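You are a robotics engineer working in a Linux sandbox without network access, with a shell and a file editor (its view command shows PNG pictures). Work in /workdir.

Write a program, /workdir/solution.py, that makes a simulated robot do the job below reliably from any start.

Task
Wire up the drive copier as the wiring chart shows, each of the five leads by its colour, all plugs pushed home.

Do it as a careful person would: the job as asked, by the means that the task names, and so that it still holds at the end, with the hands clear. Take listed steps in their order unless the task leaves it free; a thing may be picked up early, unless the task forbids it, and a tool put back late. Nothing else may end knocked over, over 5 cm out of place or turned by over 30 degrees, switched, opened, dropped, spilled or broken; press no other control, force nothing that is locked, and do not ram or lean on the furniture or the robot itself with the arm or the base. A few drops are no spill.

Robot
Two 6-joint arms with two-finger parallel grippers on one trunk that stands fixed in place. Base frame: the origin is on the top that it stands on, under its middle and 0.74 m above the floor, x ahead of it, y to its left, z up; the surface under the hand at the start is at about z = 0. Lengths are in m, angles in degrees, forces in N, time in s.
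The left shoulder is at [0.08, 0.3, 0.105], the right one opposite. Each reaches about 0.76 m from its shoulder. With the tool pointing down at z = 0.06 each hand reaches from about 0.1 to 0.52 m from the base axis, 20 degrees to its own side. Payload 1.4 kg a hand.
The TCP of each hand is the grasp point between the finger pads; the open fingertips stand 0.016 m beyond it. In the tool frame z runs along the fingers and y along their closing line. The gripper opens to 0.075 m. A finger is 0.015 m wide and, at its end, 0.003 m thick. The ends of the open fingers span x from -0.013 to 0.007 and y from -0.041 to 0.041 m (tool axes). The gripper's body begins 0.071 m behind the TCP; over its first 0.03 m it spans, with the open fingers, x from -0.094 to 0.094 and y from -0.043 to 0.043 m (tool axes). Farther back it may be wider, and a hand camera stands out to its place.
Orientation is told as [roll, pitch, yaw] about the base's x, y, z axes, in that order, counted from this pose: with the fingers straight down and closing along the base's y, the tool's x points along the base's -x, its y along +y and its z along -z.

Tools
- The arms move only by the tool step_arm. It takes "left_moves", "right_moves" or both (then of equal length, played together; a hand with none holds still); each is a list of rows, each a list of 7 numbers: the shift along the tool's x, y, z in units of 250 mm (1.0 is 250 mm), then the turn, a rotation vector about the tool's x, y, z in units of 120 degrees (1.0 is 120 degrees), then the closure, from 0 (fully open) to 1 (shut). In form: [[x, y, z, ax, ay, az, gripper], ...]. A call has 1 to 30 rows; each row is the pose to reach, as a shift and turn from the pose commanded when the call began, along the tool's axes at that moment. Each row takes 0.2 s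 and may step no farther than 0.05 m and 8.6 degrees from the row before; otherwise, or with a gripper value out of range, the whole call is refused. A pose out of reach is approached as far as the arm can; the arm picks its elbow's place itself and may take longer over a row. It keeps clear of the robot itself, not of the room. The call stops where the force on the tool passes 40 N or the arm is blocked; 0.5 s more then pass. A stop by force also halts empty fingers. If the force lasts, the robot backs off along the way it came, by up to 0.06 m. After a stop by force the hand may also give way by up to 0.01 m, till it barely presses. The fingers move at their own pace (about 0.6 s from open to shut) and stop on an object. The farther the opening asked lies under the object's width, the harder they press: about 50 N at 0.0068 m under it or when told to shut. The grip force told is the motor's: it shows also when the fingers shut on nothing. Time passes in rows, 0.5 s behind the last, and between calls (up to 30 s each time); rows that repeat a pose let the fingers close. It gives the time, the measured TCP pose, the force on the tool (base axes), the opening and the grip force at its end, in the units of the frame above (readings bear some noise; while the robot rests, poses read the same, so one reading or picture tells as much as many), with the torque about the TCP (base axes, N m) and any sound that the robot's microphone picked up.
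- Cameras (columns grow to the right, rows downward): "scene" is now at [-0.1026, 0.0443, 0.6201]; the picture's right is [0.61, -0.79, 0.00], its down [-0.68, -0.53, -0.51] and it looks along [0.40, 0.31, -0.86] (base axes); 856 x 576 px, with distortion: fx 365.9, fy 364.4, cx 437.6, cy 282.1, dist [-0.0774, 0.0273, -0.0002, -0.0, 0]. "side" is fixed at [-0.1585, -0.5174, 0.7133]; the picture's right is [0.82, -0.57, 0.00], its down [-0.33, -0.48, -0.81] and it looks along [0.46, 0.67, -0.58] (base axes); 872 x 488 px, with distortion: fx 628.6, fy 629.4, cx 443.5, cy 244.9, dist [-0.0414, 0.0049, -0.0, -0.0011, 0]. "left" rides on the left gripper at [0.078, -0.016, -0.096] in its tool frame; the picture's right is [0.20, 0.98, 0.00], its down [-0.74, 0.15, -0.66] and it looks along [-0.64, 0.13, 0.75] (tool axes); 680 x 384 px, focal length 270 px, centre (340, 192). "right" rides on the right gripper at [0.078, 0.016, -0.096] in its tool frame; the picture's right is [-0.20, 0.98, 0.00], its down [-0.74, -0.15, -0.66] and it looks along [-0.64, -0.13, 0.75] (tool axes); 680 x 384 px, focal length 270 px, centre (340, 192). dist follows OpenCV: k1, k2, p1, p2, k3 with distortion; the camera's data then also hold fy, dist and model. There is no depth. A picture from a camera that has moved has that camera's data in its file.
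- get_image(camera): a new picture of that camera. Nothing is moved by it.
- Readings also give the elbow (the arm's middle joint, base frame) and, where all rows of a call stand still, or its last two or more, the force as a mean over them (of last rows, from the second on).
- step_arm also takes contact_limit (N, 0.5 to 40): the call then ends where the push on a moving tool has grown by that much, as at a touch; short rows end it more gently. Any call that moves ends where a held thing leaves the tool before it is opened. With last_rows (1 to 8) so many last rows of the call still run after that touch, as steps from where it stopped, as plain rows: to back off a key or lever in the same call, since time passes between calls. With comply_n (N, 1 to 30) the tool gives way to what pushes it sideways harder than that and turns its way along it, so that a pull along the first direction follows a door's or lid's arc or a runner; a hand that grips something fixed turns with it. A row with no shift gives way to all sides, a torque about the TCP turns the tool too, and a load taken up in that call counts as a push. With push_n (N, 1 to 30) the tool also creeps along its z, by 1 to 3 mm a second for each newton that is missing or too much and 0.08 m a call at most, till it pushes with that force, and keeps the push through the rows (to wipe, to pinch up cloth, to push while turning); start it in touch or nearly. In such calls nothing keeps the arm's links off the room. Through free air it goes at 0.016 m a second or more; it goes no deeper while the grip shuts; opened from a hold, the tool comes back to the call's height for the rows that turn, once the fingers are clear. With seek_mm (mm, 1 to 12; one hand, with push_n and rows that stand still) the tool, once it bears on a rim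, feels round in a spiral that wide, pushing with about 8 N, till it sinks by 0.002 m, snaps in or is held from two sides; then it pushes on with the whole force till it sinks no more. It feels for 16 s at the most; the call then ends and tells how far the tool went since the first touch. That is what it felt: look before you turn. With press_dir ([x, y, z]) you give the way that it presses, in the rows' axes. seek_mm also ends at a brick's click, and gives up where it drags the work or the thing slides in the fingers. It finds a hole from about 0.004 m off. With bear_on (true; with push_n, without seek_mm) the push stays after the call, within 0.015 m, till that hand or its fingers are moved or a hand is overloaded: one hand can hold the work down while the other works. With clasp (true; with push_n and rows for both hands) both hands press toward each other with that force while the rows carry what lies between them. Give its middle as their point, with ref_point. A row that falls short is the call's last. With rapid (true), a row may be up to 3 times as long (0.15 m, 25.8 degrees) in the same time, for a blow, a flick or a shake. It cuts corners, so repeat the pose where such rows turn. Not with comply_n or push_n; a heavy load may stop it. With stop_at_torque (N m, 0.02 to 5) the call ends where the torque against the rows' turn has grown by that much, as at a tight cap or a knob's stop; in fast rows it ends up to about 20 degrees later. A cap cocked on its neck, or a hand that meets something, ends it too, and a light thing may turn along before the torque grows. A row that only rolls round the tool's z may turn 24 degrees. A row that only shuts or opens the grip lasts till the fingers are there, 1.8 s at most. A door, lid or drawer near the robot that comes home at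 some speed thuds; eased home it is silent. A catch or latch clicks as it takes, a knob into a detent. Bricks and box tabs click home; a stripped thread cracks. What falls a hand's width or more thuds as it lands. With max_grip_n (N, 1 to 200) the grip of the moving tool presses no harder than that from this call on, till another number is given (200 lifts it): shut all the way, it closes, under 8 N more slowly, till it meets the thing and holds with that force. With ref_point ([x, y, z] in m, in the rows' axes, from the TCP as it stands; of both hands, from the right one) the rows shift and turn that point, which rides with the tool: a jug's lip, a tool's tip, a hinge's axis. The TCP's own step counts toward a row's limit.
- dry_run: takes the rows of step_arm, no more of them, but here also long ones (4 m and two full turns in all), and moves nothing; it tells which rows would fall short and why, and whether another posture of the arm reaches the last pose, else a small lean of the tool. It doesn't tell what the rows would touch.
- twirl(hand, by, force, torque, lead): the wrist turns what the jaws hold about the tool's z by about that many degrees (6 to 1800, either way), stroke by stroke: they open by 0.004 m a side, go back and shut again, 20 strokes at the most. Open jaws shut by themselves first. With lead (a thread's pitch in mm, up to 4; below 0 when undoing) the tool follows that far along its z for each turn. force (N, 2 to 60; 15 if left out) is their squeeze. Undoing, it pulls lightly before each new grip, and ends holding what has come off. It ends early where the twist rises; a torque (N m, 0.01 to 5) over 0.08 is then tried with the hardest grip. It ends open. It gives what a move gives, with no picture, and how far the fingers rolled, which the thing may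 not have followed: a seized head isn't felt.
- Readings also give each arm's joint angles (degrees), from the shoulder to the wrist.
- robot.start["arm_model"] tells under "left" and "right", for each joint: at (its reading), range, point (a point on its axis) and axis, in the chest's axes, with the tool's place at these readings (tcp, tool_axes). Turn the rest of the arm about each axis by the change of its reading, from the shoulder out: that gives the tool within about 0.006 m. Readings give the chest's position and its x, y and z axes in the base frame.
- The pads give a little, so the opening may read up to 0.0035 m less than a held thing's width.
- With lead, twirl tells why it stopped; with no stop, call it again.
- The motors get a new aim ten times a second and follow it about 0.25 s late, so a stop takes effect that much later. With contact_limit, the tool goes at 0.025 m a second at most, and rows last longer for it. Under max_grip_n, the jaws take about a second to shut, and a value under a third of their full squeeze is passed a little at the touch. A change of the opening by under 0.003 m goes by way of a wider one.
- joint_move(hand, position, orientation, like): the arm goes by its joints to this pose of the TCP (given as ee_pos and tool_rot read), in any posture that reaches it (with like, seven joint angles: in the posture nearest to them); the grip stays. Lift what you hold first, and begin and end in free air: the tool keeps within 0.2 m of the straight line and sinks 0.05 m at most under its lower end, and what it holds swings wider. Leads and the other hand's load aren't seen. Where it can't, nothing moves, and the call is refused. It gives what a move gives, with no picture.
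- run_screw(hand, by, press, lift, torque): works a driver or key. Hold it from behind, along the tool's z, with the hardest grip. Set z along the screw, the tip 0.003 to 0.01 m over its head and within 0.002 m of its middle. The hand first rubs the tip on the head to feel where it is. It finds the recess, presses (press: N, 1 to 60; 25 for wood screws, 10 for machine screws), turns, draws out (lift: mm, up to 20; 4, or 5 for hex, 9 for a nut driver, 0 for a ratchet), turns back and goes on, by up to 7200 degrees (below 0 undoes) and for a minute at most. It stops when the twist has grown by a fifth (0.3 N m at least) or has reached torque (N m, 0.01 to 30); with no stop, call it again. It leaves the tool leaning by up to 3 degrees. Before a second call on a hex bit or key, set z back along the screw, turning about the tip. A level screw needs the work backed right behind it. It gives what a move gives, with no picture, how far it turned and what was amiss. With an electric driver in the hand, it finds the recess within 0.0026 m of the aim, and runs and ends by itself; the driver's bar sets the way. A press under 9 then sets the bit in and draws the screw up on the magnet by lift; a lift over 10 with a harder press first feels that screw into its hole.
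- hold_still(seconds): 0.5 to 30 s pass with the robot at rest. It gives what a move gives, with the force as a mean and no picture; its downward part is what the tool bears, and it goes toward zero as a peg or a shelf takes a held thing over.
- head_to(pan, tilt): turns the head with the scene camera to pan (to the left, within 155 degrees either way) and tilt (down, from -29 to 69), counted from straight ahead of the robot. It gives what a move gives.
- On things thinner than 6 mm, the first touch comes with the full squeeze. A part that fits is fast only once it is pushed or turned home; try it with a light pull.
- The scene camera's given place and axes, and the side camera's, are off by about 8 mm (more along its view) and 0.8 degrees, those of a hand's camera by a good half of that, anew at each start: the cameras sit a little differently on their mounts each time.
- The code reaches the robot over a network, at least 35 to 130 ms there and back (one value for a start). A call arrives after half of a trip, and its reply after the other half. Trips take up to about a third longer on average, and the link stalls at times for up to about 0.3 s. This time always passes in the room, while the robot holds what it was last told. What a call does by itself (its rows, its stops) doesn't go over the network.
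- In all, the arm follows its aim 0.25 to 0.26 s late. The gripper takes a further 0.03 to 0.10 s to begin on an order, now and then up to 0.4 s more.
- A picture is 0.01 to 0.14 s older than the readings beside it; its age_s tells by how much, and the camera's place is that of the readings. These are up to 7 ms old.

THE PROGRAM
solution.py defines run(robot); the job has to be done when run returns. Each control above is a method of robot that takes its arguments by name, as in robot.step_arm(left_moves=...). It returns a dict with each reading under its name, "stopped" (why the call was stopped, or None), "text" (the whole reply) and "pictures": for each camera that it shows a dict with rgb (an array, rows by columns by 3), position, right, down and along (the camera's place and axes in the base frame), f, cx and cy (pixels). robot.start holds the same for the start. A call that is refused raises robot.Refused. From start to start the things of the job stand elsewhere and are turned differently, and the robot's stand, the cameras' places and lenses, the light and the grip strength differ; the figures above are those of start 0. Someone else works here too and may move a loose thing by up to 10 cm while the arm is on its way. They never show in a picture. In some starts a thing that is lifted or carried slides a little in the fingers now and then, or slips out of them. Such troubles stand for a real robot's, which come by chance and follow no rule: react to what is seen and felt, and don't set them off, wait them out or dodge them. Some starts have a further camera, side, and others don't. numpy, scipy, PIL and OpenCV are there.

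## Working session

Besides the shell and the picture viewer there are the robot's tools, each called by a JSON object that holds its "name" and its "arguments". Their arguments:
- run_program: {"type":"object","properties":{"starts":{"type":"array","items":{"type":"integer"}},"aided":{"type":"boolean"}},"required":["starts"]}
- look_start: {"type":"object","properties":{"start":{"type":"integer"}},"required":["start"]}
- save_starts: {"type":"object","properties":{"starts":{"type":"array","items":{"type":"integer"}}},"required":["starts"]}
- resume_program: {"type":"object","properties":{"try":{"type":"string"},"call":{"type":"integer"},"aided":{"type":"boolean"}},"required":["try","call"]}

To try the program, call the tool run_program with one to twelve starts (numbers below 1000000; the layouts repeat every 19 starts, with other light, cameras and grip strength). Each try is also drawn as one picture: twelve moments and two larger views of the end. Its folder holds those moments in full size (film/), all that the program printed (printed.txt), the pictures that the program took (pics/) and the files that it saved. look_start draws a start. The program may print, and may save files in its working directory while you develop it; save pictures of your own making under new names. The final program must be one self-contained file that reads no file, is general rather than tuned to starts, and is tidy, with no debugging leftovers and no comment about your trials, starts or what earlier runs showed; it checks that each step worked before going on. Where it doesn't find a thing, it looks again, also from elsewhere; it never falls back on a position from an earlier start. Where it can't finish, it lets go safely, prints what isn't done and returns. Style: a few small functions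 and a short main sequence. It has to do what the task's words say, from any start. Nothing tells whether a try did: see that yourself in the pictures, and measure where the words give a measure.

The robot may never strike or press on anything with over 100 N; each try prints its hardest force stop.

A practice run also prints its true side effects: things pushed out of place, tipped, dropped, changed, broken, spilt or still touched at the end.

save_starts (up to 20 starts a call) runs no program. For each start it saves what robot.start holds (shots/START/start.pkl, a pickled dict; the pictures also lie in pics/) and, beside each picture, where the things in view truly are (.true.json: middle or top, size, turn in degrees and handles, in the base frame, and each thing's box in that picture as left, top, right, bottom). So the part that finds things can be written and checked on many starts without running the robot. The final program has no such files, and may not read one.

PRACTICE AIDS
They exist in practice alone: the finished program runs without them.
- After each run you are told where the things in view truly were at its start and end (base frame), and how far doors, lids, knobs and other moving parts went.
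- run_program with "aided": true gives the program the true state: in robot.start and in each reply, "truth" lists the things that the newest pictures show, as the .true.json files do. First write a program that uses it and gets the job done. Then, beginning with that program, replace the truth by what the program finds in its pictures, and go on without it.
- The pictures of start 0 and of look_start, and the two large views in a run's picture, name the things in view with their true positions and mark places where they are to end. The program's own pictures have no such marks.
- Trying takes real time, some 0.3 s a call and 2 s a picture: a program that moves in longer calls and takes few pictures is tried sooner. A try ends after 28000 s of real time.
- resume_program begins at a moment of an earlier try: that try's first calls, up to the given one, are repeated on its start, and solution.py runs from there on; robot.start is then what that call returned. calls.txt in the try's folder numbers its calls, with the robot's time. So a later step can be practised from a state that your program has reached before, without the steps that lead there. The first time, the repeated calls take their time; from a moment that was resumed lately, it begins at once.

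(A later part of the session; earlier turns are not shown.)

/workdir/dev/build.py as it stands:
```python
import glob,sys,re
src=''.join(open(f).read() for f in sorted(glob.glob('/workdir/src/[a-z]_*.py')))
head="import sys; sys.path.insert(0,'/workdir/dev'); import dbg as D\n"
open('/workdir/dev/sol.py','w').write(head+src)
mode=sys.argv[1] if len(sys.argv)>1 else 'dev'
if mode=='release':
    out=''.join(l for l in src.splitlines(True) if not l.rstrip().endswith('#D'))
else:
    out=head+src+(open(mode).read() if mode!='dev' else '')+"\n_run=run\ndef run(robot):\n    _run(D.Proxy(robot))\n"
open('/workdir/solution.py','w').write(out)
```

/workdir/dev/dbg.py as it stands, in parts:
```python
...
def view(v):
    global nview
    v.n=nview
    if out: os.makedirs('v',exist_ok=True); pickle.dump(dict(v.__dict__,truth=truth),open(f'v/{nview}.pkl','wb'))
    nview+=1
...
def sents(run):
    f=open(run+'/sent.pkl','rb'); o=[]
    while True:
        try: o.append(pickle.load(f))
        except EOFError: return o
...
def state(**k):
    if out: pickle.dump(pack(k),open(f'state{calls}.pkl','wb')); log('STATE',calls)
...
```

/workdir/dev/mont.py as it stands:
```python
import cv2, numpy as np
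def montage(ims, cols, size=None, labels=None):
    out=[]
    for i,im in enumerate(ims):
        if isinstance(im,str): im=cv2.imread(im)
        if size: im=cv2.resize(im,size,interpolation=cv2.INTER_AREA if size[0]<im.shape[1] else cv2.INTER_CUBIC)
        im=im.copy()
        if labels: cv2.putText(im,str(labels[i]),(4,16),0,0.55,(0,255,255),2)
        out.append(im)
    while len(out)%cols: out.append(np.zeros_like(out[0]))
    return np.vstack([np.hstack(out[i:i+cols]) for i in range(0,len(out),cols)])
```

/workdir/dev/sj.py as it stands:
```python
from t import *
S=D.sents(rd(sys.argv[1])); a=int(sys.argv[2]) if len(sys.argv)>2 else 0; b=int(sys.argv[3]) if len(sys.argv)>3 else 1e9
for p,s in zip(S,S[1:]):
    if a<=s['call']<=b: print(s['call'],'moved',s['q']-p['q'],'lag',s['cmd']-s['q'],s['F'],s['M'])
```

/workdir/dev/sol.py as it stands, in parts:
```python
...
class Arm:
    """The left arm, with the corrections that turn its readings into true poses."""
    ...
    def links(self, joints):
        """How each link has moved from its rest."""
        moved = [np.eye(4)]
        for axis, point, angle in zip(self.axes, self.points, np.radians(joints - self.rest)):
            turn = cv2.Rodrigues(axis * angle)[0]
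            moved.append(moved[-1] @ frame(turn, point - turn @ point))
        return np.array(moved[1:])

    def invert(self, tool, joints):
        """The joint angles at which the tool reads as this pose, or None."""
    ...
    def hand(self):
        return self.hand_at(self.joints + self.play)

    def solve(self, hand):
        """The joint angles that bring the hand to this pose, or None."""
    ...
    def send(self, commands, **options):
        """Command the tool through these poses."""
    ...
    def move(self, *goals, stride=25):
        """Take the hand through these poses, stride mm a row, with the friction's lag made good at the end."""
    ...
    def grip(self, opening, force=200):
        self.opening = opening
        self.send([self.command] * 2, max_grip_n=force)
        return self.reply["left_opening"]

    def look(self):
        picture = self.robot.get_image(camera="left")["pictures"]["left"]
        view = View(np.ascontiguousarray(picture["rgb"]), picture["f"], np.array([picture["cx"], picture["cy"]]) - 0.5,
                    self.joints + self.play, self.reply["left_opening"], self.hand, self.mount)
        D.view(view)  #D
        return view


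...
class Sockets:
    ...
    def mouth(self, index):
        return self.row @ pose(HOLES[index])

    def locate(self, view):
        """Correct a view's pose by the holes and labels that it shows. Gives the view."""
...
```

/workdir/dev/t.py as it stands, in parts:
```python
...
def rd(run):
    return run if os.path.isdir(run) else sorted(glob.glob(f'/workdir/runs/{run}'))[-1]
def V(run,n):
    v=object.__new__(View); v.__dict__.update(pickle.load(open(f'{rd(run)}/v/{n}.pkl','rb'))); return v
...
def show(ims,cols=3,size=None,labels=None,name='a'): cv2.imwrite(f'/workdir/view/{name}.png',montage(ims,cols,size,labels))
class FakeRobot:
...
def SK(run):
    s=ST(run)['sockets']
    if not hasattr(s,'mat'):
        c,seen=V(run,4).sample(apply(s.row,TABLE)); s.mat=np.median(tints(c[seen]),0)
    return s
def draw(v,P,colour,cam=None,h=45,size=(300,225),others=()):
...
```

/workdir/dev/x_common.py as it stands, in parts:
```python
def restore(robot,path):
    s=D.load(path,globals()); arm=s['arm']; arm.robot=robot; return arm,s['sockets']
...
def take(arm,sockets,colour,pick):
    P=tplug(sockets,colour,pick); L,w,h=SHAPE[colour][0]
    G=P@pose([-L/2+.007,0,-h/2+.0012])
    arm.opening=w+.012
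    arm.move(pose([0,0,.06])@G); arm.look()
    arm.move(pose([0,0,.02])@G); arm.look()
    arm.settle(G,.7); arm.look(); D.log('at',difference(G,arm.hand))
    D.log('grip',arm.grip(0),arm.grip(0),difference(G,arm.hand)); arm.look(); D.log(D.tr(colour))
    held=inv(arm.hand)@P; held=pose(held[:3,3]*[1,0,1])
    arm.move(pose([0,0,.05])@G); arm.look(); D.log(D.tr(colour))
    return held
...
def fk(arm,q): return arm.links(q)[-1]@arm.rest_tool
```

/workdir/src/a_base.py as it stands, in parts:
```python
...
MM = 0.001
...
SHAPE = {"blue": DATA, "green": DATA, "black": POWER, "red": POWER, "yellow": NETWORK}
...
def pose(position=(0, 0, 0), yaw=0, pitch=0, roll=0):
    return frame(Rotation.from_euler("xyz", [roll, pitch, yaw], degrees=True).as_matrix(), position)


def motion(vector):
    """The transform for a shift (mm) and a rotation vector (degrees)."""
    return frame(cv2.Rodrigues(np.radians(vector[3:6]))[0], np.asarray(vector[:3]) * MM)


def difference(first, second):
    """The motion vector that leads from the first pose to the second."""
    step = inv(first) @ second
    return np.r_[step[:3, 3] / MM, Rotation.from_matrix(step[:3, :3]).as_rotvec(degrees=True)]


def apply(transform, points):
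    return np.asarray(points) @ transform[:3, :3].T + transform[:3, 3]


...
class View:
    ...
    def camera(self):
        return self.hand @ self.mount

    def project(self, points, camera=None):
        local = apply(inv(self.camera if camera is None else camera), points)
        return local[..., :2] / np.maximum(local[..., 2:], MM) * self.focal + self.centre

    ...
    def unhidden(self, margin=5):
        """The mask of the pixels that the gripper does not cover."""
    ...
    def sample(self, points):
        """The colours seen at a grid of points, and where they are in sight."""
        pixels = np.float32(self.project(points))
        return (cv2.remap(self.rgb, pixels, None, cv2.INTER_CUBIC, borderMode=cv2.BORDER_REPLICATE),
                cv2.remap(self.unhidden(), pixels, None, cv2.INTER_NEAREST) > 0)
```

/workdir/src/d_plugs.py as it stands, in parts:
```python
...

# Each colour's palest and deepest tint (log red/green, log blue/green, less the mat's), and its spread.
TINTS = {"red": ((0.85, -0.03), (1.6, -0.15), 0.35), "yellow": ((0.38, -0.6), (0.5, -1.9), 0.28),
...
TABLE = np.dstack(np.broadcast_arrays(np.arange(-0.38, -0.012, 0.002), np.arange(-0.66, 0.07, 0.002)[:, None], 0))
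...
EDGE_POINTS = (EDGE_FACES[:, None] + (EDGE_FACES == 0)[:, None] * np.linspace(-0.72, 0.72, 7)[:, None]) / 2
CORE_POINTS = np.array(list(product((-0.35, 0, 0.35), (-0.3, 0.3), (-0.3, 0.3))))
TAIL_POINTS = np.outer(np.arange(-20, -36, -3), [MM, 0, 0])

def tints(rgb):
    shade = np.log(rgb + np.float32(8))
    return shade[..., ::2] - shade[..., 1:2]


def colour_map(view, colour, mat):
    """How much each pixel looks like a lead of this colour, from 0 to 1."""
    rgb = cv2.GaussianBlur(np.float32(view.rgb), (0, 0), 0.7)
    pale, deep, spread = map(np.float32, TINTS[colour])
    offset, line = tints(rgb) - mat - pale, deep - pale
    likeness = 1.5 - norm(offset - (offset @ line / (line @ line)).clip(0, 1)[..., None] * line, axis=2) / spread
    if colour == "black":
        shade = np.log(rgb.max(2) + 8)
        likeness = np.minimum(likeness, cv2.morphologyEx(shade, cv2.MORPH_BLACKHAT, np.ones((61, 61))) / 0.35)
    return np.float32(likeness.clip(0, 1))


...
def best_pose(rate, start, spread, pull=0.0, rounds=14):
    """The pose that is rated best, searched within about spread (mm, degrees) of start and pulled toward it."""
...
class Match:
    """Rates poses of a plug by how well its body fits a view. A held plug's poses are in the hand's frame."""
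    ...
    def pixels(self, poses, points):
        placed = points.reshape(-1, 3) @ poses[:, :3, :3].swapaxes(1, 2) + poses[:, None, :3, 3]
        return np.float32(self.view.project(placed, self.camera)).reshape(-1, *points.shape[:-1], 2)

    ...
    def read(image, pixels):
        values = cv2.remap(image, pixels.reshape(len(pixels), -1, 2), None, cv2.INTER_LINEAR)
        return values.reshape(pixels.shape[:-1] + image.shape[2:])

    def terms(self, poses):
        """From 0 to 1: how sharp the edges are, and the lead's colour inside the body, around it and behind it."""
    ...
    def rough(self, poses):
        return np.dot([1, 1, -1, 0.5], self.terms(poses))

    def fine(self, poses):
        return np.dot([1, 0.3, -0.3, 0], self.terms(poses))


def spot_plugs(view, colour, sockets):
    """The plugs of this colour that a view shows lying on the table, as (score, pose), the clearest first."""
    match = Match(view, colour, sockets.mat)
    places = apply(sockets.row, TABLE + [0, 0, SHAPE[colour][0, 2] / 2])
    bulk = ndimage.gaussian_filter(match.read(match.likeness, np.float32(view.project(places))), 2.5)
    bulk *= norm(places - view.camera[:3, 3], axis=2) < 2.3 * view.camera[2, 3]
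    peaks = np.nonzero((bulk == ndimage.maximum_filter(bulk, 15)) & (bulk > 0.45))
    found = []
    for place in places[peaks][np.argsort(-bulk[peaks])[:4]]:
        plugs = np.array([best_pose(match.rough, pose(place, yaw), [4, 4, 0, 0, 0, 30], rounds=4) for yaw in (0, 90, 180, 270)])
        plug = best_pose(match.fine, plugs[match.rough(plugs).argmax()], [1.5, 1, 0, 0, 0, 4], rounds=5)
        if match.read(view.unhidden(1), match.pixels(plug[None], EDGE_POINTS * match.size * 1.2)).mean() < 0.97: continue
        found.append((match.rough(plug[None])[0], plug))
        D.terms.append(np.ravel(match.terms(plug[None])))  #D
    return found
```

View /workdir/view/a.png

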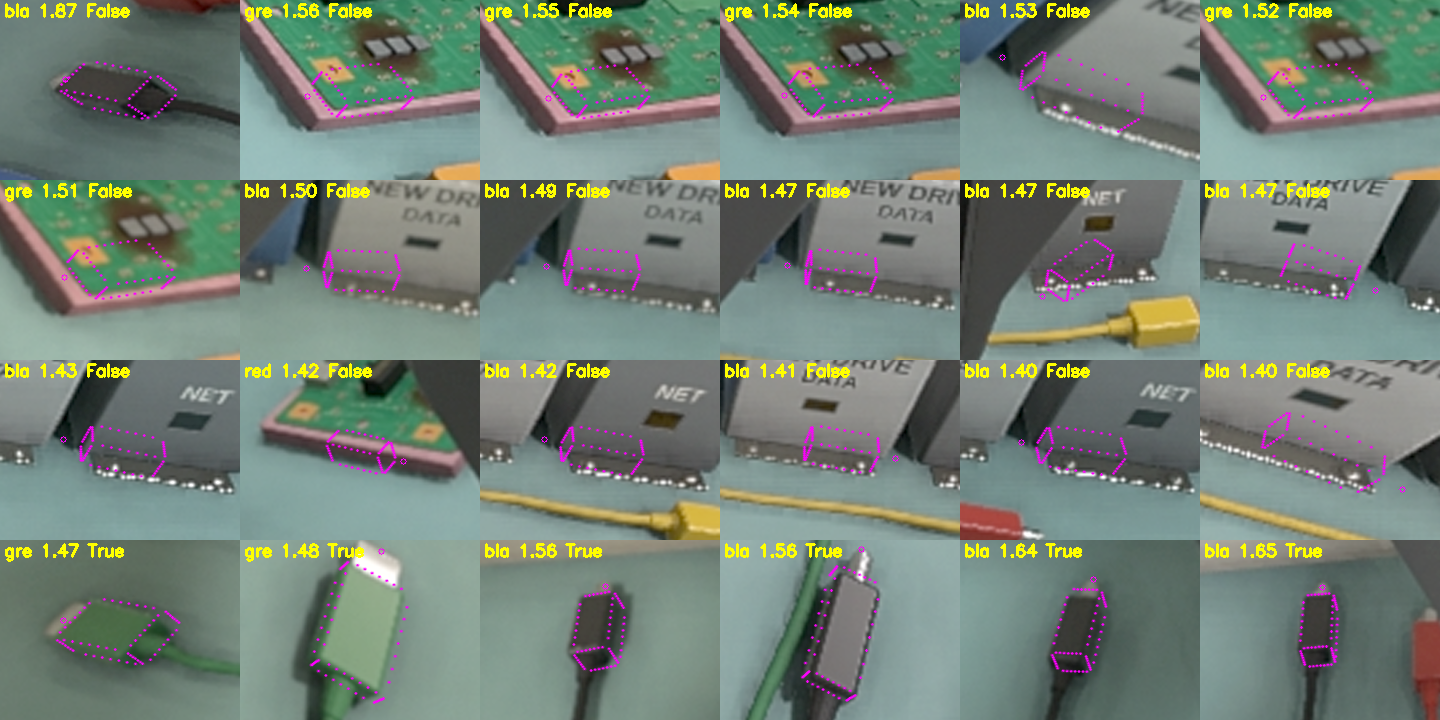

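```bash
cd /workdir; python3 - <<'E'
s=open('src/d_plugs.py').read()
a=s.index("# Each colour's"); b=s.index("TABLE =")
s=s[:a]+'''# Each colour's palest and deepest tint: log red/green and log blue/green, less the mat's.
TINTS = {"red": ((0.75, -0.03), (1.6, -0.15)), "yellow": ((0.38, -0.55), (0.5, -1.9)),
         "green": ((0.02, -0.15), (-0.75, -0.55)), "blue": ((0.1, 0.28), (-0.45, 0.68)),
         "black": ((0.22, 0), (0.3, 0)), "mat": ((-0.06, 0), (0.05, 0))}
'''+s[b:]
a=s.index("    pale, deep, spread"); b=s.index('    if colour == "black"')
s=s[:a]+'''    tint, (pale, deep) = tints(rgb) - mat, np.float32(TINTS[colour])
    nearest = pale + ((tint - pale) @ (deep - pale) / norm(deep - pale) ** 2).clip(0, 1)[..., None] * (deep - pale)
    likeness = 1.5 - norm(tint - nearest, axis=2) / (0.05 + 0.25 * norm(nearest, axis=2))
'''+s[b:]
a=s.index("def spot_plugs")
s=s[:a]+'''def spot_plugs(view, colour, sockets):
    """The plugs of this colour that a view shows lying on the table, as (score, pose)."""
    match = Match(view, colour, sockets.mat)
    places = apply(sockets.row, TABLE + [0, 0, SHAPE[colour][0, 2] / 2])
    bulk = ndimage.gaussian_filter(match.read(match.likeness, np.float32(view.project(places))), 2.5)
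    bulk *= norm(places - view.camera[:3, 3], axis=2) < 2.3 * view.camera[2, 3]
    peaks = np.nonzero((bulk == ndimage.maximum_filter(bulk, 15)) & (bulk > 0.45))
    ground = colour_map(view, "mat", sockets.mat) - match.likeness
    found = []
    for place in places[peaks][np.argsort(-bulk[peaks])[:12]]:
        if match.read(ground, match.pixels(pose(place)[None], RING * 28 * MM)).mean() < 0.15:
            continue
        plugs = np.array([best_pose(match.rough, pose(place, yaw), [4, 4, 0, 0, 0, 30], rounds=4) for yaw in (0, 90, 180, 270)])
        plug = best_pose(match.fine, plugs[match.rough(plugs).argmax()], [1.5, 1, 0, 0, 0, 4], rounds=5)[None]
        if match.read(view.unhidden(1), match.pixels(plug, EDGE_POINTS * match.size * 1.2)).mean() > 0.97:
            found.append((match.rough(plug)[0] + match.read(ground, match.pixels(plug, RING * 24 * MM)).mean() / 2, plug[0]))
            D.terms.append(np.ravel(match.terms(plug)))  #D
    return found


'''
s=s.replace("TAIL_POINTS = ","RING = np.array([[np.cos(angle), np.sin(angle), 0] for angle in np.radians(range(0, 360, 10))])\nTAIL_POINTS = ")
open('src/d_plugs.py','w').write(s)
E
python3 dev/build.py; cd dev; QUIET=1 python3 e5.py; cat > e7.py <<'E'
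from t import *
import re
ims=[];lab=[]
for st in (1,2,3,7,12,18):
    run=f'012_start{st}'; sk=SK(run)
    for l in open(rd(run)+'/log.txt'):
        m=re.match(r'.* v(\d+)\] GRIP (\w+) (\S+)',l)
        if not m: continue
        n,c,z=int(m[1]),m[2],float(m[3]); H0=pose([.005,0,SHAPE[c][0,2]/2-max(z,2)*MM]); s=''
        for k in (0,1,2):
            v=V(run,n+k); M=Match(v,c,sk.mat,True); t0=time.time()
            H=best_pose(M.fine,H0,[2,.6,1.2,3,1.5,1.2],pull=.004)
            tip=apply(H,[.023,0,0])*1e3
            s+=' | %s tip %.2f %.2f s %.2f'%(np.round(difference(H0,H),1),tip[1],tip[2]+(tip[0]-28)*.29,M.fine(H[None])[0])
            if k==1: ims.append(draw(v,H,c,v.mount,h=36,size=(256,192))); lab.append(f'{st} {n}')
        print(st,c[:3],s)
print(time.time()-t0)
show(ims,6,None,lab)
E
python3 e7.py
```

```text
1 6.895104169845581
2 6.277122974395752
3 5.919049978256226
7 8.400678634643555
12 8.208128213882446
18 8.111033201217651
blue 18 [2.2  2.31 2.37 2.4  2.5 ] bad 0 []
    [ 1.3  -0.36  0.    0.    0.    0.23] [1.1  0.86 0.   0.   0.   1.  ] [0.61 1.   0.11 0.98]
green 38 [1.65 1.92 2.3  2.39 2.57] bad 3 [1.33 0.66 0.66]
    [ 0.51 -0.19  0.    0.    0.   -0.06] [0.94 0.88 0.   0.   0.   1.28] [0.6  1.   0.12 0.95]
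black 26 [1.9  2.   2.17 2.25 2.56] bad 29 [2.28 1.69 1.67 1.63 1.61 1.6  1.6  1.58 1.58 1.53]
    [0.6  0.06 0.   0.   0.   0.53] [1.1  1.04 0.   0.   0.   1.59] [0.62 0.94 0.1  0.75]
red 39 [2.08 2.23 2.34 2.43 2.6 ] bad 4 [1.6  1.5  1.37 1.34]
    [-0.51  0.11 -0.   -0.   -0.08 -0.76] [0.8  0.97 0.01 0.   0.27 1.65] [0.66 1.   0.07 0.89]
yellow 49 [2.06 2.18 2.28 2.45 2.6 ] bad 17 [1.34 1.34 1.33 1.31 1.3  1.3  1.26 1.24 1.23 1.23]
    [-0.45 -0.04 -0.5   0.    0.   -0.2 ] [0.58 0.59 0.   0.   0.   2.95] [0.71 1.   0.07 0.83]
1 gre  | [ 1.5 -0.   2.1 -3.9 -0.1 -0.6] tip -0.27 4.06 s 0.69 | [ 1.2  0.1  2.3 -0.5 -0.1 -0.6] tip -0.17 4.20 s 0.88 | [ 1.5 -0.   1.9 -0.7 -0.1 -1.2] tip -0.51 3.90 s 0.77
1 red  | [ 0.6 -0.1  1.1 -1.8  0.3 -0.6] tip -0.29 3.69 s 0.76 | [ 0.1 -0.   1.2  0.1  0.4 -0.3] tip -0.13 3.61 s 0.87 | [-0.1  0.1  0.9 -3.2 -0.7  0.7] tip 0.37 3.62 s 0.88
2 blu  | [ 1.3  0.1  0.5  0.3  1.2 -0.2] tip -0.01 0.41 s 0.76 | [-0.5 -0.1  1.  -2.4  0.8  0.5] tip 0.11 0.52 s 0.90 | [-0.2  0.1  0.9 -2.1  0.7  1. ] tip 0.52 0.51 s 0.94
2 bla  | [-0.2  0.4  1.  -0.4  0.7  0.7] tip 0.70 3.20 s 0.70 | [ 0.2  0.   1.2 -0.3 -0.4  0.9] tip 0.39 3.88 s 0.78 | [ 0.6  0.4  0.7 -0.3  0.4  1.4] tip 0.92 3.17 s 0.86
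2 gre  | [ 0.5 -0.1  1.2 -2.2  0.4 -0.8] tip -0.39 4.22 s 0.73 | [ 0.2 -0.1  1.3 -0.4  0.5 -0.5] tip -0.28 4.12 s 0.88 | [ 0.5 -0.   1.  -0.1  0.6 -0.7] tip -0.34 3.94 s 0.86
2 yel  | [ 0.6 -0.   1.1 -4.9 -0.2 -0.2] tip -0.10 4.34 s 0.83 | [ 0.6  0.   1.2 -2.8 -0.5  0. ] tip 0.05 4.62 s 0.93 | [ 0.8  0.1  1.  -3.3 -1.7  0.3] tip 0.19 4.93 s 0.98
3 bla  | [ 2.1  0.5  0.2 -2.  -0.1  1.3] tip 0.99 4.81 s 0.74 | [ 1.4  0.4  0.4 -0.4  0.   1.4] tip 0.93 4.85 s 0.82 | [ 1.1 -0.   0.4 -1.6  0.2 -0.1] tip -0.10 4.64 s 0.81
3 gre  | [ 1.2  0.4  0.6 -1.8  0.8  0. ] tip 0.39 3.56 s 0.64 | [ 0.5  0.3  0.7 -1.5  0.8  0.4] tip 0.42 3.56 s 0.90 | [ 0.6 -0.   0.7 -0.8  1.1 -1.1] tip -0.47 3.41 s 0.87
3 yel  | [-1.4 -0.2  0.7 -1.2 -0.7  0.1] tip -0.13 5.07 s 0.80 | [-0.4 -0.   0.6 -0.1 -0.6  0.1] tip 0.03 5.20 s 0.92 | [-0.3 -0.2  0.6 -1.8 -1.2  0.3] tip -0.04 5.50 s 0.97
7 bla  | [ 0.5  0.3 -0.2  0.5 -0.1  1.5] tip 0.95 2.46 s 0.76 | [-0.1  0.2  0.1  0.3 -0.2  1.1] tip 0.61 2.69 s 0.86 | [-0.7  0.1  0.1 -0.2  0.7  1.6] tip 0.78 2.07 s 0.86
7 blu  | [ 0.6 -0.1  0.2 -1.3  1.  -0.6] tip -0.35 2.95 s 0.70 | [-0.5 -0.2  0.5 -0.2  1.2 -0.7] tip -0.48 2.85 s 0.85 | [-0.3 -0.2  0.3  1.2  0.9 -0.8] tip -0.48 2.81 s 0.93
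7 yel  | [-1.6 -0.1  1.2  0.6  0.6  0. ] tip -0.10 2.02 s 0.80 | [0.1 0.1 0.9 0.3 0.7 0. ] tip 0.11 2.13 s 0.94 | [ 0.6 -1.1 -1.2 -0.3 -1.2  2.9] tip 0.02 0.89 s 0.29
12 blu  | [ 1.5  0.   2.3 -1.5  0.3 -1. ] tip -0.38 4.09 s 0.77 | [ 0.6 -0.2  2.4 -0.9  0.5 -0.8] tip -0.51 3.89 s 0.87 | [ 0.9 -0.1  2.3 -0.5  0.5 -1. ] tip -0.54 3.90 s 0.92
12 bla  | [1.4 0.2 0.1 0.  0.7 1.6] tip 0.85 1.26 s 0.74 | [-0.6  0.5  0.7 -0.5  0.6  1.4] tip 1.03 1.32 s 0.89 | [ 0.6  0.1  0.4 -1.4  0.5  1.7] tip 0.79 1.35 s 0.90
12 red  | [-0.1  0.1  0.7 -3.   0.1  0.5] tip 0.29 1.62 s 0.88 | [-1.3 -0.1  0.9 -2.2 -0.2  0.4] tip 0.04 1.57 s 0.96 | [ 2.   0.3  1.5 -0.9 -0.4  0.8] tip 0.60 3.26 s 0.25
18 blu  | [1.7 0.2 1.5 1.8 0.2 0.4] tip 0.32 4.95 s 0.77 | [0.9 0.1 1.6 3.2 0.1 0.3] tip 0.20 4.85 s 0.90 | [ 1.1 -0.   1.5  3.  -0.2 -0.3] tip -0.17 4.86 s 0.93
18 bla  | [ 0.4  0.4  0.8 -0.3  0.8  0.9] tip 0.76 4.57 s 0.71 | [ 1.   0.1  0.6 -1.6  0.5  1.5] tip 0.71 4.64 s 0.83 | [0.6 0.5 0.8 4.  0.4 2.2] tip 1.36 4.82 s 0.88
18 red  | [ 0.4  0.2 -0.1 -1.3 -0.3  0.6] tip 0.40 2.59 s 0.85 | [-0.5 -0.2  0.  -2.2 -0.3  0.7] tip 0.12 2.50 s 0.92 | [ 0.1  0.2 -0.6 -2.8 -1.2  1.4] tip 0.74 2.34 s 0.96
18 yel  | [ 1.6  0.2  0.8 -0.5  0.6  0.2] tip 0.32 3.98 s 0.85 | [ 0.7 -0.   1.  -1.7  0.3  0.6] tip 0.23 4.15 s 0.96 | [ 0.9 -0.1  1.2 -1.7 -1.2  0.4] tip 0.12 4.94 s 0.99
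18 blu  | [ 0.3 -0.  -0.4 -0.8 -0.2  0.5] tip 0.18 1.32 s 0.76 | [ 0.7  0.2 -0.5 -0.6 -0.1  1.1] tip 0.61 1.22 s 0.86 | [ 0.8  0.1 -0.6 -0.6 -0.4  1.3] tip 0.68 1.26 s 0.86
0.05733156204223633
```

View /workdir/view/a.png

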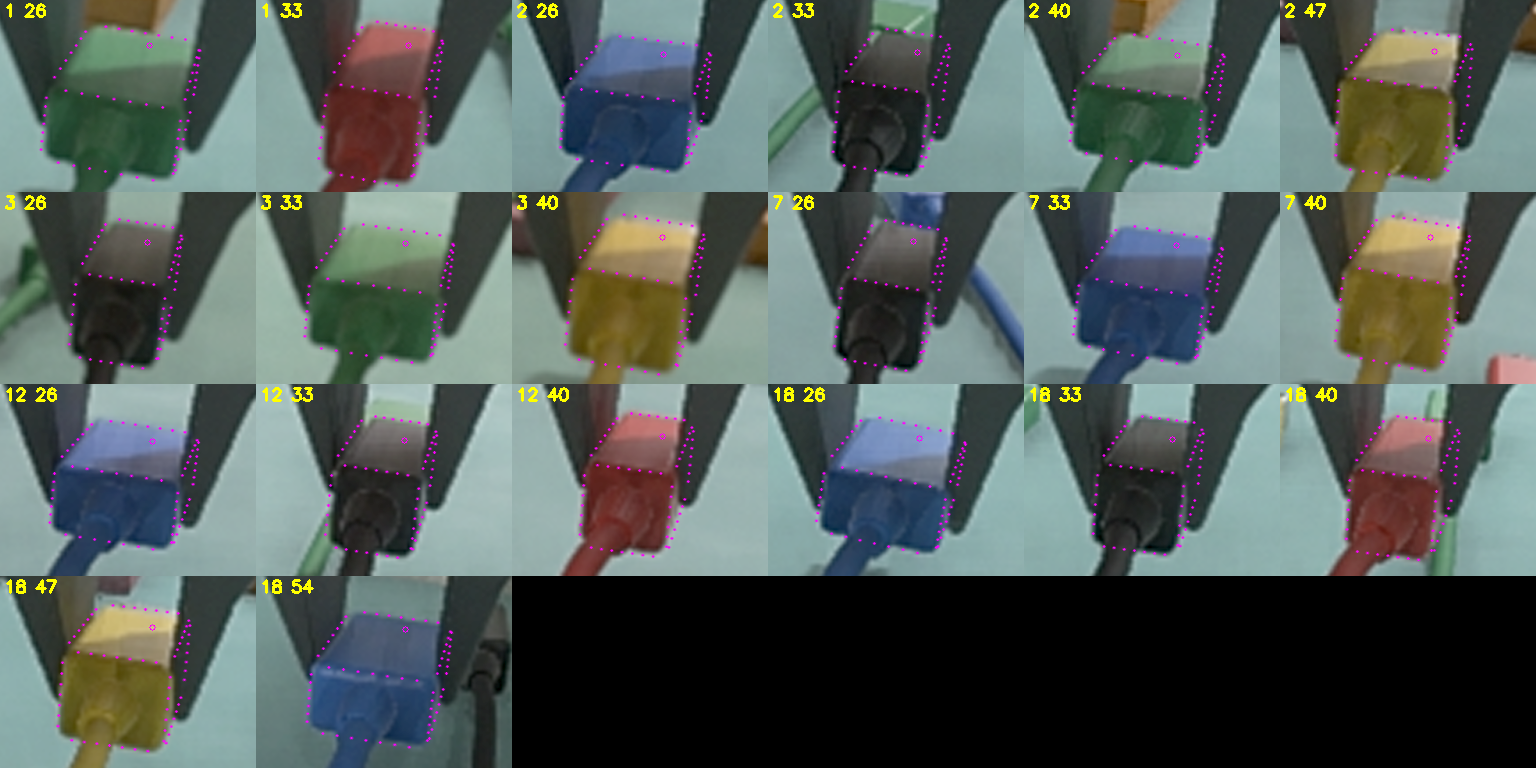

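```bash
cd /workdir && sed -i 's/-h\/2+.0012/-h\/2+.0035/; s/-L\/2+.007/-.006/; s/arm.opening=w+.012/arm.opening=w+.008/' dev/x_common.py && cat >> dev/x_common.py <<'E'
K=np.array([80,80,80,10,10,10.])
def jac(arm,q,p):
    L=arm.base@arm.links(q+arm.offsets)
    ax=np.einsum('nij,nj->ni',L[:,:3,:3],arm.axes); pt=np.einsum('nij,nj->ni',L[:,:3,:3],arm.points)+L[:,:3,3]
    return np.cross(ax,p-pt)
def aim(arm,sockets,colour,H0):
    v=sockets.locate(arm.look()); M=Match(v,colour,sockets.mat,True)
    H=best_pose(M.fine,H0,[2,.3,1.5,3,1.5,.5],pull=.004); D.log('held',difference(H0,H),M.fine(H[None])[0],D.tr(colour))
    return inv(arm.hand)@v.hand@H@pose([SHAPE[colour][0,0]/2+SHAPE[colour][1,0],0,0])
def setmat(arm,sockets):
    c,seen=arm.look().sample(apply(sockets.row,TABLE)); sockets.mat=np.median(tints(c[seen]),0)
E
cat dev/x_common.py > dev/x.py; cat >> dev/x.py <<'E'
def run(robot):
    arm,sockets=restore(robot,'/workdir/runs/012_start2/state29.pkl'); setmat(arm,sockets)
    rng=np.random.default_rng(1)
    for colour,idx,pick,lk in (('green',8,min,[.27,.2,.11]),('red',3,max,[.27,.5,.11]),('yellow',9,min,[.3,.2,.11])):
        arm.move(pose(lk,70 if pick is max else -70,25)); arm.look()
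        take(arm,sockets,colour,pick); H0=pose([.006,0,SHAPE[colour][0,2]/2-.0028])
        m=sockets.mouth(idx); tip=H0@pose([.023,0,0])
        arm.move(m@pose([-.04,0,.03])@inv(tip),m@pose([-.012,0,0])@inv(tip)); tip=aim(arm,sockets,colour,H0)
        off=lambda: difference(m,arm.hand@tip)
        D.state(arm=arm,sockets=sockets)
        for k in range(40):
            o=rng.uniform(-2,2,2)*MM*(1 if k<16 else .1)
            arm.move(m@pose([-.008,*o])@inv(tip),stride=8); arm.move(m@pose([-.002,*o])@inv(tip),stride=8); arm.move(m@pose([-.002,*o])@inv(tip),stride=8); a=off()
            arm.move(m@pose([.005,*o])@inv(tip),stride=3); b=off()
            D.log('PECK',colour,a[:3],b,arm.reply['left_contact_force'])
            if k>=16 and b[0]>1.5: break
        for F in (0,2,4,6,8,10,12,14,16,18,20,10,0):
            g=m@pose([off()[0]*MM+.001,0,0]); q=arm.solve(g@inv(tip))
            c=q+np.degrees(jac(arm,q,g[:3,3])@(m[:3,0]*F)/K)
            st=difference(arm.command,fk(arm,c)); arm.send([arm.command@motion(st*s) for s in (.33,.66,1)])
            D.log('PUSH',F,off(),arm.reply['left_contact_force'],c-arm.joints)
        aim(arm,sockets,colour,H0)
        arm.grip(SHAPE[colour][0,1]+.008); aim(arm,sockets,colour,H0)
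        arm.move(pose([-.005,0,.03])@arm.hand,pose([-.03,0,.08])@arm.hand@pose([0,0,0],0,20)); arm.look(); D.log(D.tr(colour))
E
python3 dev/build.py dev/x.py; ls runs/012_start2/state*
```

```text
runs/012_start2/state29.pkl
```

{"name": "resume_program", "arguments": {"try": "012_start2", "call": 29, "aided": true}}

```text
start 2: the program crashed; ended at 131 s after 98 calls; force stops 0; side effects: cp green lead b is still touched; picture: runs/013_start2/film.png
truly, at the start (base frame, m): yellow network lead middle [0.344, 0.349, 0.003]; yellow network plug middle [0.359, 0.546, 0.007], turned 4.0 degrees; yellow network plug middle [0.313, 0.155, 0.007], turned 177.0 degrees; red power lead middle [0.333, 0.428, 0.004]; red power plug middle [0.306, 0.623, 0.006], turned 5.0 degrees; red power plug middle [0.346, 0.232, 0.006], turned -180.0 degrees; green data lead middle [0.251, 0.337, 0.003]; green data plug middle [0.246, 0.533, 0.005], turned 2.0 degrees; green data plug middle [0.258, 0.14, 0.005], turned -178.0 degrees; black power lead middle [0.2, 0.434, 0.003]; black power plug middle [0.172, 0.63, 0.006], turned 8.0 degrees; black power plug middle [0.228, 0.239, 0.006], turned -172.0 degrees; blue data lead middle [0.177, 0.343, 0.003]; blue data plug middle [0.17, 0.54, 0.005], turned 2.0 degrees; blue data plug middle [0.182, 0.146, 0.005], turned -178.0 degrees; knurled board screw middle [0.336, -0.272, 0.02], turned -90.0 degrees
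truly, at the end (base frame, m): yellow network lead middle [0.344, 0.349, 0.003]; yellow network plug middle [0.359, 0.546, 0.007], turned 4.0 degrees; yellow network plug middle [0.313, 0.155, 0.007], turned 177.0 degrees; red power lead middle [0.333, 0.428, 0.004]; red power plug middle [0.306, 0.623, 0.006], turned 5.0 degrees; red power plug middle [0.346, 0.232, 0.006], turned -180.0 degrees; green data lead middle [0.257, 0.354, 0.008]; green data plug middle [0.247, 0.533, 0.005], turned -14.0 degrees; green data plug middle [0.385, 0.252, 0.026], turned -90.0 degrees; black power lead middle [0.2, 0.434, 0.003]; black power plug middle [0.172, 0.63, 0.006], turned 8.0 degrees; black power plug middle [0.228, 0.239, 0.006], turned -172.0 degrees; blue data lead middle [0.177, 0.343, 0.003]; blue data plug middle [0.17, 0.54, 0.005], turned 2.0 degrees; blue data plug middle [0.182, 0.146, 0.005], turned -178.0 degrees; knurled board screw middle [0.336, -0.272, 0.02], turned -90.0 degrees
Traceback (most recent call last):
  File "solution.py", line 670, in run
    _run(D.Proxy(robot))
    ~~~~^^^^^^^^^^^^^^^^
  File "solution.py", line 662, in run
    st=difference(arm.command,fk(arm,c)); arm.send([arm.command@motion(st*s) for s in (.33,.66,1)])
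                                          ~~~~~~~~^^^^^^^^^^^^^^^^^^^^^^^^^^^^^^^^^^^^^^^^^^^^^^^^^
  File "solution.py", line 228, in send
    raise Trouble(self.reply["stopped"])
<run_path>.Trouble: stopped in row 3 (left hand): the arm was blocked; the commanded pose is now the measured one
```

```bash
cd /workdir && R=$(ls -d runs/* | tail -1); echo $R; grep -v locate $R/log.txt | cut -d']' -f2- | sed 's/PECK [a-z]*//; s/  */ /g' | cut -c1-200
```

```text
runs/013_start2
 at [ 0.02 -0.35 0.03 0. -0.09 -0.02]
 grip 0.0153 0.0153 [ 0.02 -0.17 -0.07 -0.11 0.06 0.28]
 (246,533,5|2,90,h10) (257,140,5|-177,90,h10)
 (246,530,5|1,90,h10) (255,141,52|-178,89,h10)
 held [ 0.35 -0. -0.49 -0.5 0.36 0.3 ] 0.7967 (247,533,5|-9,90,h10) (358,251,20|-91,90,h11)
 STATE 16
 [-2.35 -0.28 1.28] [ 1.91 -0.78 0.02 -0.14 0.31 -0.22] [-3.9, -0.1, 1.3]
 [-4.98 -0.46 -0.82] [ 1.23 -1.25 -0.09 0.08 0.81 0.02] [-3.9, 0.4, 0.8]
 [-3.49 0.52 -1.99] [ 2.83 -0.49 -0.54 0.15 0.45 0.13] [-4.0, 0.0, 1.2]
 [-1.48 1.46 -0.99] [ 1.2 1.22 -2.52 -0.09 0.37 -0.17] [-3.7, 0.9, 0.3]
 [-3.14 0.5 -3.92] [ 0.69 0.73 -6.12 0.04 0.79 -0.1 ] [-1.2, 0.4, -0.1]
 [-3.46 1.23 -1.28] [ 1.6 0.99 -2.15 -0.17 0.48 -0.25] [-3.0, 0.5, -0.4]
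 [-4.51 -1.13 -1.57] [ 1.52 -1.38 -0.58 -0.13 0.66 -0.14] [-5.3, 1.2, 0.4]
 [-3.38 -0.84 -3.26] [ 1.51 -0.89 -2.37 0.09 0.27 -0.11] [-4.5, 0.2, 1.3]
 [-4.19 -1.1 -2.59] [ 0.74 -1.28 -3.81 0.07 0.62 -0.14] [-1.9, -0.1, 0.1]
 [-2.99 -1.25 -2.16] [ 0.91 -1.05 -5.3 -0.25 0.87 -0.03] [-2.7, 0.4, -1.0]
 [-2.69 1.99 -2.28] [ 1.05 1.47 -4.57 0.09 0.69 -0.06] [-1.4, 0.1, -0.4]
 [-3.15 0.38 -0.38] [ 1. 0.12 -2.15 -0.04 0.7 -0.09] [-1.8, 1.2, -0.5]
 [-2.4 1.76 0.31] [ 0.81 1.81 -3.27 -0.12 0.62 -0.01] [-2.2, -0.4, -0.7]
 [-4.39 1.04 -4.04] [ 1.09 0.15 -3.06 -0.06 0.35 -0.18] [-4.8, 0.5, 3.5]
 [-4.34 -1.24 -0.89] [ 1.27 -1.29 -1.87 0.14 0.91 0.05] [-2.3, -0.6, 0.3]
 [-3.51 0.52 -3.55] [ 0.9 -0.11 -6.72 -0.04 1. -0.17] [-2.5, 0.2, -0.2]
 [-5.12 0.63 -3.19] [ 1.14 0.01 -2.9 0.04 0.79 -0.2 ] [-2.9, -1.0, 1.1]
 [-2.45 0.52 -1.53] [ 2.01 -0.92 -0.65 -0.16 0. -0.15] [-4.1, -0.2, 0.6]
 PUSH 0 [ 1.99 -0.45 -0.39 -0.09 0.09 0.04] [-0.6, 0.0, 0.2] [-0.19 0.12 -0.14 -0.08 0.02 -0.17]
 PUSH 2 [ 2.37 -0.16 -0.36 0.01 0.03 0.05] [-3.0, 0.1, -0.5] [-0.26 -0.04 -0.6 -2.63 0.28 -0.11]
 PUSH 4 [ 3.33 -0.14 0.32 0.06 -0.18 0.01] [-3.9, 1.0, -0.6] [-0.36 -0.07 -1.09 -5.12 0.57 -0.04]
 PUSH 6 [ 5.07 0.22 0.71 0.22 -0.55 0.02] [-4.7, 0.2, -1.1] [-0.26 -0.08 -1.77 -7.32 0.7 0.06]
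 PUSH 8 [ 5.66 0.63 0.77 0.26 -0.61 0.08] [-6.4, 0.8, -2.6] [-0.35 0.13 -2.52 -9.97 0.96 0.02]
 PUSH 10 [ 7.78 1.03 1.28 0.4 -0.93 0.16] [-8.6, 0.8, 0.2] [ -0.43 -0.07 -2.98 -12.24 1.09 0.08]
 PUSH 12 [ 9.22 1.93 1.56 0.51 -0.94 0.28] [-12.7, 0.8, -2.8] [ -0.46 0.02 -3.57 -14.99 1.3 0.09]
 !! ['heard: snap']
 PUSH 14 [13.73 2.02 2.28 0.48 -1.59 0.32] [-15.1, 1.2, -0.4] [ -0.45 -0.27 -4.13 -16.71 1.58 0.2 ]
 PUSH 16 [14.35 2.49 2.29 0.7 -1.11 0.36] [-20.6, 0.3, 3.0] [ -0.71 0.15 -4.77 -20.29 1.66 0.08]
 !! ['stops so far: 1', 'stopped in row 3 (left hand): the arm was blocked; the commanded pose is now the measured one']
```

```bash
cd /workdir/dev && cat > e8.py <<'E'
from t import *
arm=Arm(FakeRobot(0))
def grav(q):
    L=arm.links(q); ax=np.einsum('nij,nj->ni',L[:,:3,:3],arm.axes); pt=np.einsum('nij,nj->ni',L[:,:3,:3],arm.points)+L[:,:3,3]
    p=apply(L[-1]@arm.rest_tool,[-.03,0,-.12]); return -np.cross(ax,p-pt)[:,2]
for run in sorted(glob.glob('../runs/01[23]*')):
    S=D.sents(run); print(run,len(S))
    S=[(s['q']-p['q'],s['cmd']-s['q'],grav(s['q'])) for p,s in zip(S[1:],S[2:]) if s['cmd'] is not None and norm(s['F'])<3.5]
    mv,lag,g=map(np.array,zip(*S)); o=''
    for j in range(6):
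        k=abs(mv[:,j])>.6; A=np.c_[np.sign(mv[k,j]),np.ones(k.sum())]
        if j in(1,2): A=np.c_[A,g[k,j]-.22]
        x=np.linalg.lstsq(A,lag[k,j],rcond=None)[0]; o+=' J%d %s %.2f'%(j+1,x,np.std(lag[k,j]-A@x))
    print(o)
E
python3 e8.py; python3 sj.py '013*' 17 45
```

```text
../runs/012_start1 44
 J1 [ 0.24 -0.02] 0.18 J2 [ 0.38  0.16 -0.66] 0.39 J3 [ 0.44 -0.23  0.09] 0.40 J4 [0.35 0.06] 0.22 J5 [ 0.35 -0.04] 0.16 J6 [0.26 0.01] 0.25
../runs/012_start12 52
 J1 [ 0.26 -0.04] 0.14 J2 [ 0.31  0.15 -0.41] 0.27 J3 [ 0.6  -0.1  -1.61] 0.30 J4 [0.39 0.02] 0.27 J5 [ 0.41 -0.07] 0.17 J6 [0.34 0.01] 0.23
../runs/012_start18 81
 J1 [0.29 0.05] 0.20 J2 [ 0.32  0.17 -0.4 ] 0.31 J3 [ 0.52 -0.06 -1.46] 0.31 J4 [ 0.39 -0.05] 0.27 J5 [ 0.4  -0.06] 0.19 J6 [0.22 0.02] 0.25
../runs/012_start2 67
 J1 [ 0.37 -0.01] 0.23 J2 [0.35 0.07 1.77] 0.36 J3 [ 0.59 -0.25  1.1 ] 0.37 J4 [0.44 0.11] 0.24 J5 [ 0.39 -0.07] 0.17 J6 [ 0.37 -0.01] 0.33
../runs/012_start3 57
 J1 [ 0.17 -0.02] 0.36 J2 [ 0.33  0.1  -0.22] 0.34 J3 [ 0.48 -0.16  0.42] 0.37 J4 [ 0.3  -0.02] 0.35 J5 [ 0.37 -0.09] 0.19 J6 [ 0.14 -0.03] 0.58
../runs/012_start7 53
 J1 [0.35 0.  ] 0.17 J2 [0.27 0.16 0.33] 0.32 J3 [ 0.57 -0.25 -0.29] 0.33 J4 [0.33 0.1 ] 0.26 J5 [ 0.37 -0.04] 0.16 J6 [0.33 0.06] 0.27
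../runs/013_start2 90
 J1 [0.29 0.02] 0.15 J2 [ 0.46 -0.06 -4.1 ] 0.21 J3 [ 0.52 -0.6   5.9 ] 0.20 J4 [0.43 0.02] 0.15 J5 [0.16 0.12] 0.23 J6 [0.19 0.01] 0.25
17 moved [-0.1   0.75 -1.59  0.47  0.75 -0.55] lag [-0.36  0.12 -0.48  0.12  0.18 -0.43] [1.6, -0.1, 0.1] [-0.05, 0.04, 0.01]
18 moved [-0.5   1.38 -0.97 -0.52 -0.65 -0.36] lag [-0.19  0.17 -0.58 -0.65 -0.17 -0.35] [-1.6, -0.4, -0.4] [0.01, 0.02, 0.02]
19 moved [ 0.48 -0.09 -0.26 -0.08  0.23  0.05] lag [ 0.26 -0.5  -0.32 -0.57  0.41  0.26] [1.3, -0.5, -0.4] [0.01, 0.07, -0.01]
20 moved [-0.59  1.21 -0.7  -0.45 -0.42 -0.25] lag [-0.45  0.7  -0.9  -0.52 -0.18 -0.45] [-3.9, -0.1, 1.3] [0.03, -0.05, 0.04]
21 moved [ 1.18 -2.61  1.65  0.96  0.62  1.04] lag [ 0.36 -0.43  0.49  0.25  0.59  0.22] [1.7, 0.7, -0.4] [-0.01, -0.04, -0.04]
22 moved [-0.69  1.12 -0.22 -0.68 -0.09 -0.63] lag [-0.24  0.64 -1.12 -0.37  0.08 -0.27] [-1.6, 0.1, -0.3] [0.01, 0.01, 0.03]
23 moved [ 0.32  0.09 -0.2   0.12  0.07  0.19] lag [ 0.28  0.55 -0.92  0.27  0.3   0.38] [-0.7, 0.4, -0.1] [0.01, 0.01, 0.01]
24 moved [-0.51  1.72 -1.76  0.41 -0.22 -0.21] lag [-0.42  0.46 -0.44 -1.3  -0.38 -0.57] [-3.9, 0.4, 0.8] [-0.04, -0.03, 0.05]
25 moved [ 0.9  -2.22  2.28 -0.36  0.58  0.34] lag [ 0.17 -0.96  0.77 -0.74  0.16  0.39] [2.4, -0.9, 0.4] [0.0, 0.04, -0.01]
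26 moved [-0.83  0.62  0.03 -0.77 -0.59 -0.4 ] lag [-0.27  0.61 -1.09 -0.36 -0.24 -0.33] [-1.9, 0.0, -0.5] [-0.05, 0.06, -0.02]
27 moved [ 0.23  0.25 -0.49  0.16  0.32  0.07] lag [ 0.2   0.35 -0.6   0.25  0.24  0.32] [-1.3, 0.8, -0.7] [-0.02, -0.03, -0.04]
28 moved [-0.41  1.48 -1.62  0.27 -0.19 -0.1 ] lag [-0.46  0.5  -0.27 -1.19 -0.58 -0.62] [-4.0, 0.0, 1.2] [-0.03, -0.07, 0.04]
29 moved [ 0.44 -2.58  2.44 -0.    0.05 -0.01] lag [ 0.12 -0.86  0.53 -0.02 -0.31 -0.06] [1.9, 0.3, -0.1] [0.01, 0.0, -0.01]
30 moved [-0.92  1.24 -0.93 -0.09 -0.68 -0.63] lag [-0.09  0.09 -0.38 -0.75 -0.02 -0.07] [-1.2, -0.2, -0.3] [-0.02, 0.04, -0.03]
31 moved [ 0.41 -0.13  0.04 -0.54  0.24  0.15] lag [ 0.44 -0.54 -0.04 -0.21  0.54  0.63] [1.8, -0.2, 0.1] [0.01, 0.04, -0.01]
32 moved [-0.5   1.06 -0.66 -0.07 -0.28 -0.11] lag [-0.36  0.8  -1.05 -0.54  0.02 -0.3 ] [-3.7, 0.9, 0.3] [-0.02, -0.02, 0.02]
33 moved [ 1.09 -2.16  1.83  0.41  0.61  0.92] lag [ 0.44 -0.64  0.44  0.34  0.55  0.3 ] [2.6, 0.0, -0.8] [-0.03, -0.02, -0.02]
34 moved [-0.6   1.44 -0.81 -0.62 -0.15 -0.62] lag [-0.23  0.11 -0.59 -0.33 -0.01 -0.19] [-2.0, -0.2, -0.8] [0.0, -0.02, 0.02]
35 moved [ 0.42 -0.04 -0.09  0.16  0.17  0.15] lag [ 0.23 -0.61 -0.5   0.41  0.32  0.5 ] [0.4, 0.7, -1.4] [-0.01, 0.02, -0.02]
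36 moved [-0.71  1.41 -0.8  -0.25 -0.45 -0.26] lag [-0.3   0.38 -0.98 -0.63 -0.21 -0.39] [-1.2, 0.4, -0.1] [0.0, 0.04, 0.02]
37 moved [ 0.79 -3.66  1.8   1.09  0.33  0.35] lag [ 0.35 -0.06  0.05  0.51  0.55  0.52] [2.3, 0.3, -0.1] [-0.03, -0.02, -0.07]
38 moved [-0.59  1.36 -0.87 -0.28 -0.18 -0.51] lag [-0.32  0.77 -0.92 -0.51 -0.   -0.08] [-1.9, 0.1, -0.7] [0.01, 0.01, 0.04]
39 moved [-0.01  0.38 -0.34  0.02  0.06  0.18] lag [ 0.18  0.38 -0.58 -0.28  0.48  0.59] [-2.5, 0.1, -0.5] [0.0, 0.05, 0.0]
40 moved [-0.46  1.39 -0.97 -0.31 -0.56 -0.27] lag [-0.22  0.64 -0.89 -0.62  0.03 -0.28] [-3.0, 0.5, -0.4] [0.0, -0.06, 0.03]
41 moved [ 1.48 -2.26  1.4   0.77  0.99  1.27] lag [ 0.33 -0.94  0.57  0.61  0.46  0.2 ] [1.9, 0.2, 0.0] [-0.01, 0.01, 0.0]
42 moved [-0.43  0.91 -0.45 -0.34 -0.15 -0.38] lag [-0.51  0.33 -0.81 -0.35 -0.37 -0.55] [-1.7, 0.3, -0.4] [0.01, 0.03, -0.02]
43 moved [ 0.02 -0.06  0.05  0.01  0.04 -0.08] lag [-0.53 -0.14 -0.85  0.48  0.07 -0.46] [0.0, -0.4, -0.5] [0.0, 0.02, 0.03]
44 moved [-0.48  1.49 -1.57  0.29 -0.47 -0.23] lag [-0.42  0.54 -0.56 -1.05 -0.15 -0.54] [-5.3, 1.2, 0.4] [-0.04, -0.05, -0.01]
45 moved [ 0.84 -2.5   2.26  0.04  0.47  0.38] lag [ 0.41 -0.63  0.51 -0.67  0.6   0.52] [3.3, 1.0, 1.0] [-0.02, 0.07, -0.06]
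```

```bash
cd /workdir && cat dev/x_common.py > dev/x.py; cat >> dev/x.py <<'E'
def run(robot):
    arm,sockets=restore(robot,'/workdir/runs/013_start2/state16.pkl')
    rng=np.random.default_rng(1)
    def go(c,n=3):
        st=difference(arm.command,fk(arm,c)); n=max(n,int(norm(st[3:])/6)+1); arm.send([arm.command@motion(st*s/n) for s in range(1,n+1)])
    for colour,idx,pick,lk in (('green',8,min,None),('red',3,max,[.27,.5,.11]),('yellow',9,min,[.3,.2,.11])):
        H0=pose([.006,0,SHAPE[colour][0,2]/2-.0028]); m=sockets.mouth(idx); tip=H0@pose([.023,0,0])
        if lk:
            arm.move(pose(lk,70 if pick is max else -70,25)); arm.look()
            take(arm,sockets,colour,pick)
            arm.move(m@pose([-.04,0,.03])@inv(tip),m@pose([-.012,0,0])@inv(tip))
        tip=aim(arm,sockets,colour,H0)
        off=lambda: difference(m,arm.hand@tip)
        D.state(arm=arm,sockets=sockets)
        per=np.degrees(jac(arm,arm.solve(m@inv(tip)),m[:3,3])@m[:3,0]/K)
        for k in range(40):
            o=rng.uniform(-3,3,2)*MM*(1 if k<20 else .2)+[0,.002]
            arm.move(m@pose([-.015,*o])@inv(tip),stride=12); arm.move(m@pose([.002,*o])@inv(tip),stride=5); a=off()
            c=arm.invert(arm.command,arm.joints); go(c+per*6); b=off()
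            D.log('PECK',colour,a[:3],b[:3],'IN' if b[0]>3.5 else '')
            if k>=20 and b[0]>3.5: break
            go(c-per*(5 if b[0]>3.5 else 0))
        aim(arm,sockets,colour,H0)
        for F in (8,10,11,12,13,14,15,16,0,-4,0):
            g=m@pose([min(off()[0]*MM,.012),0,0])
            go(arm.solve(g@inv(tip))+per*F)
            D.log('PUSH',F,off(),arm.reply['left_contact_force']); t2=aim(arm,sockets,colour,H0); D.log('   seen',difference(m,arm.hand@t2))
        arm.grip(SHAPE[colour][0,1]+.008); aim(arm,sockets,colour,H0)
        arm.move(pose([-.005,0,.03])@arm.hand,pose([-.03,0,.08])@arm.hand@pose([0,0,0],0,20)); arm.look(); D.log(D.tr(colour))
E
python3 dev/build.py dev/x.py
```

```text
(no output)
```

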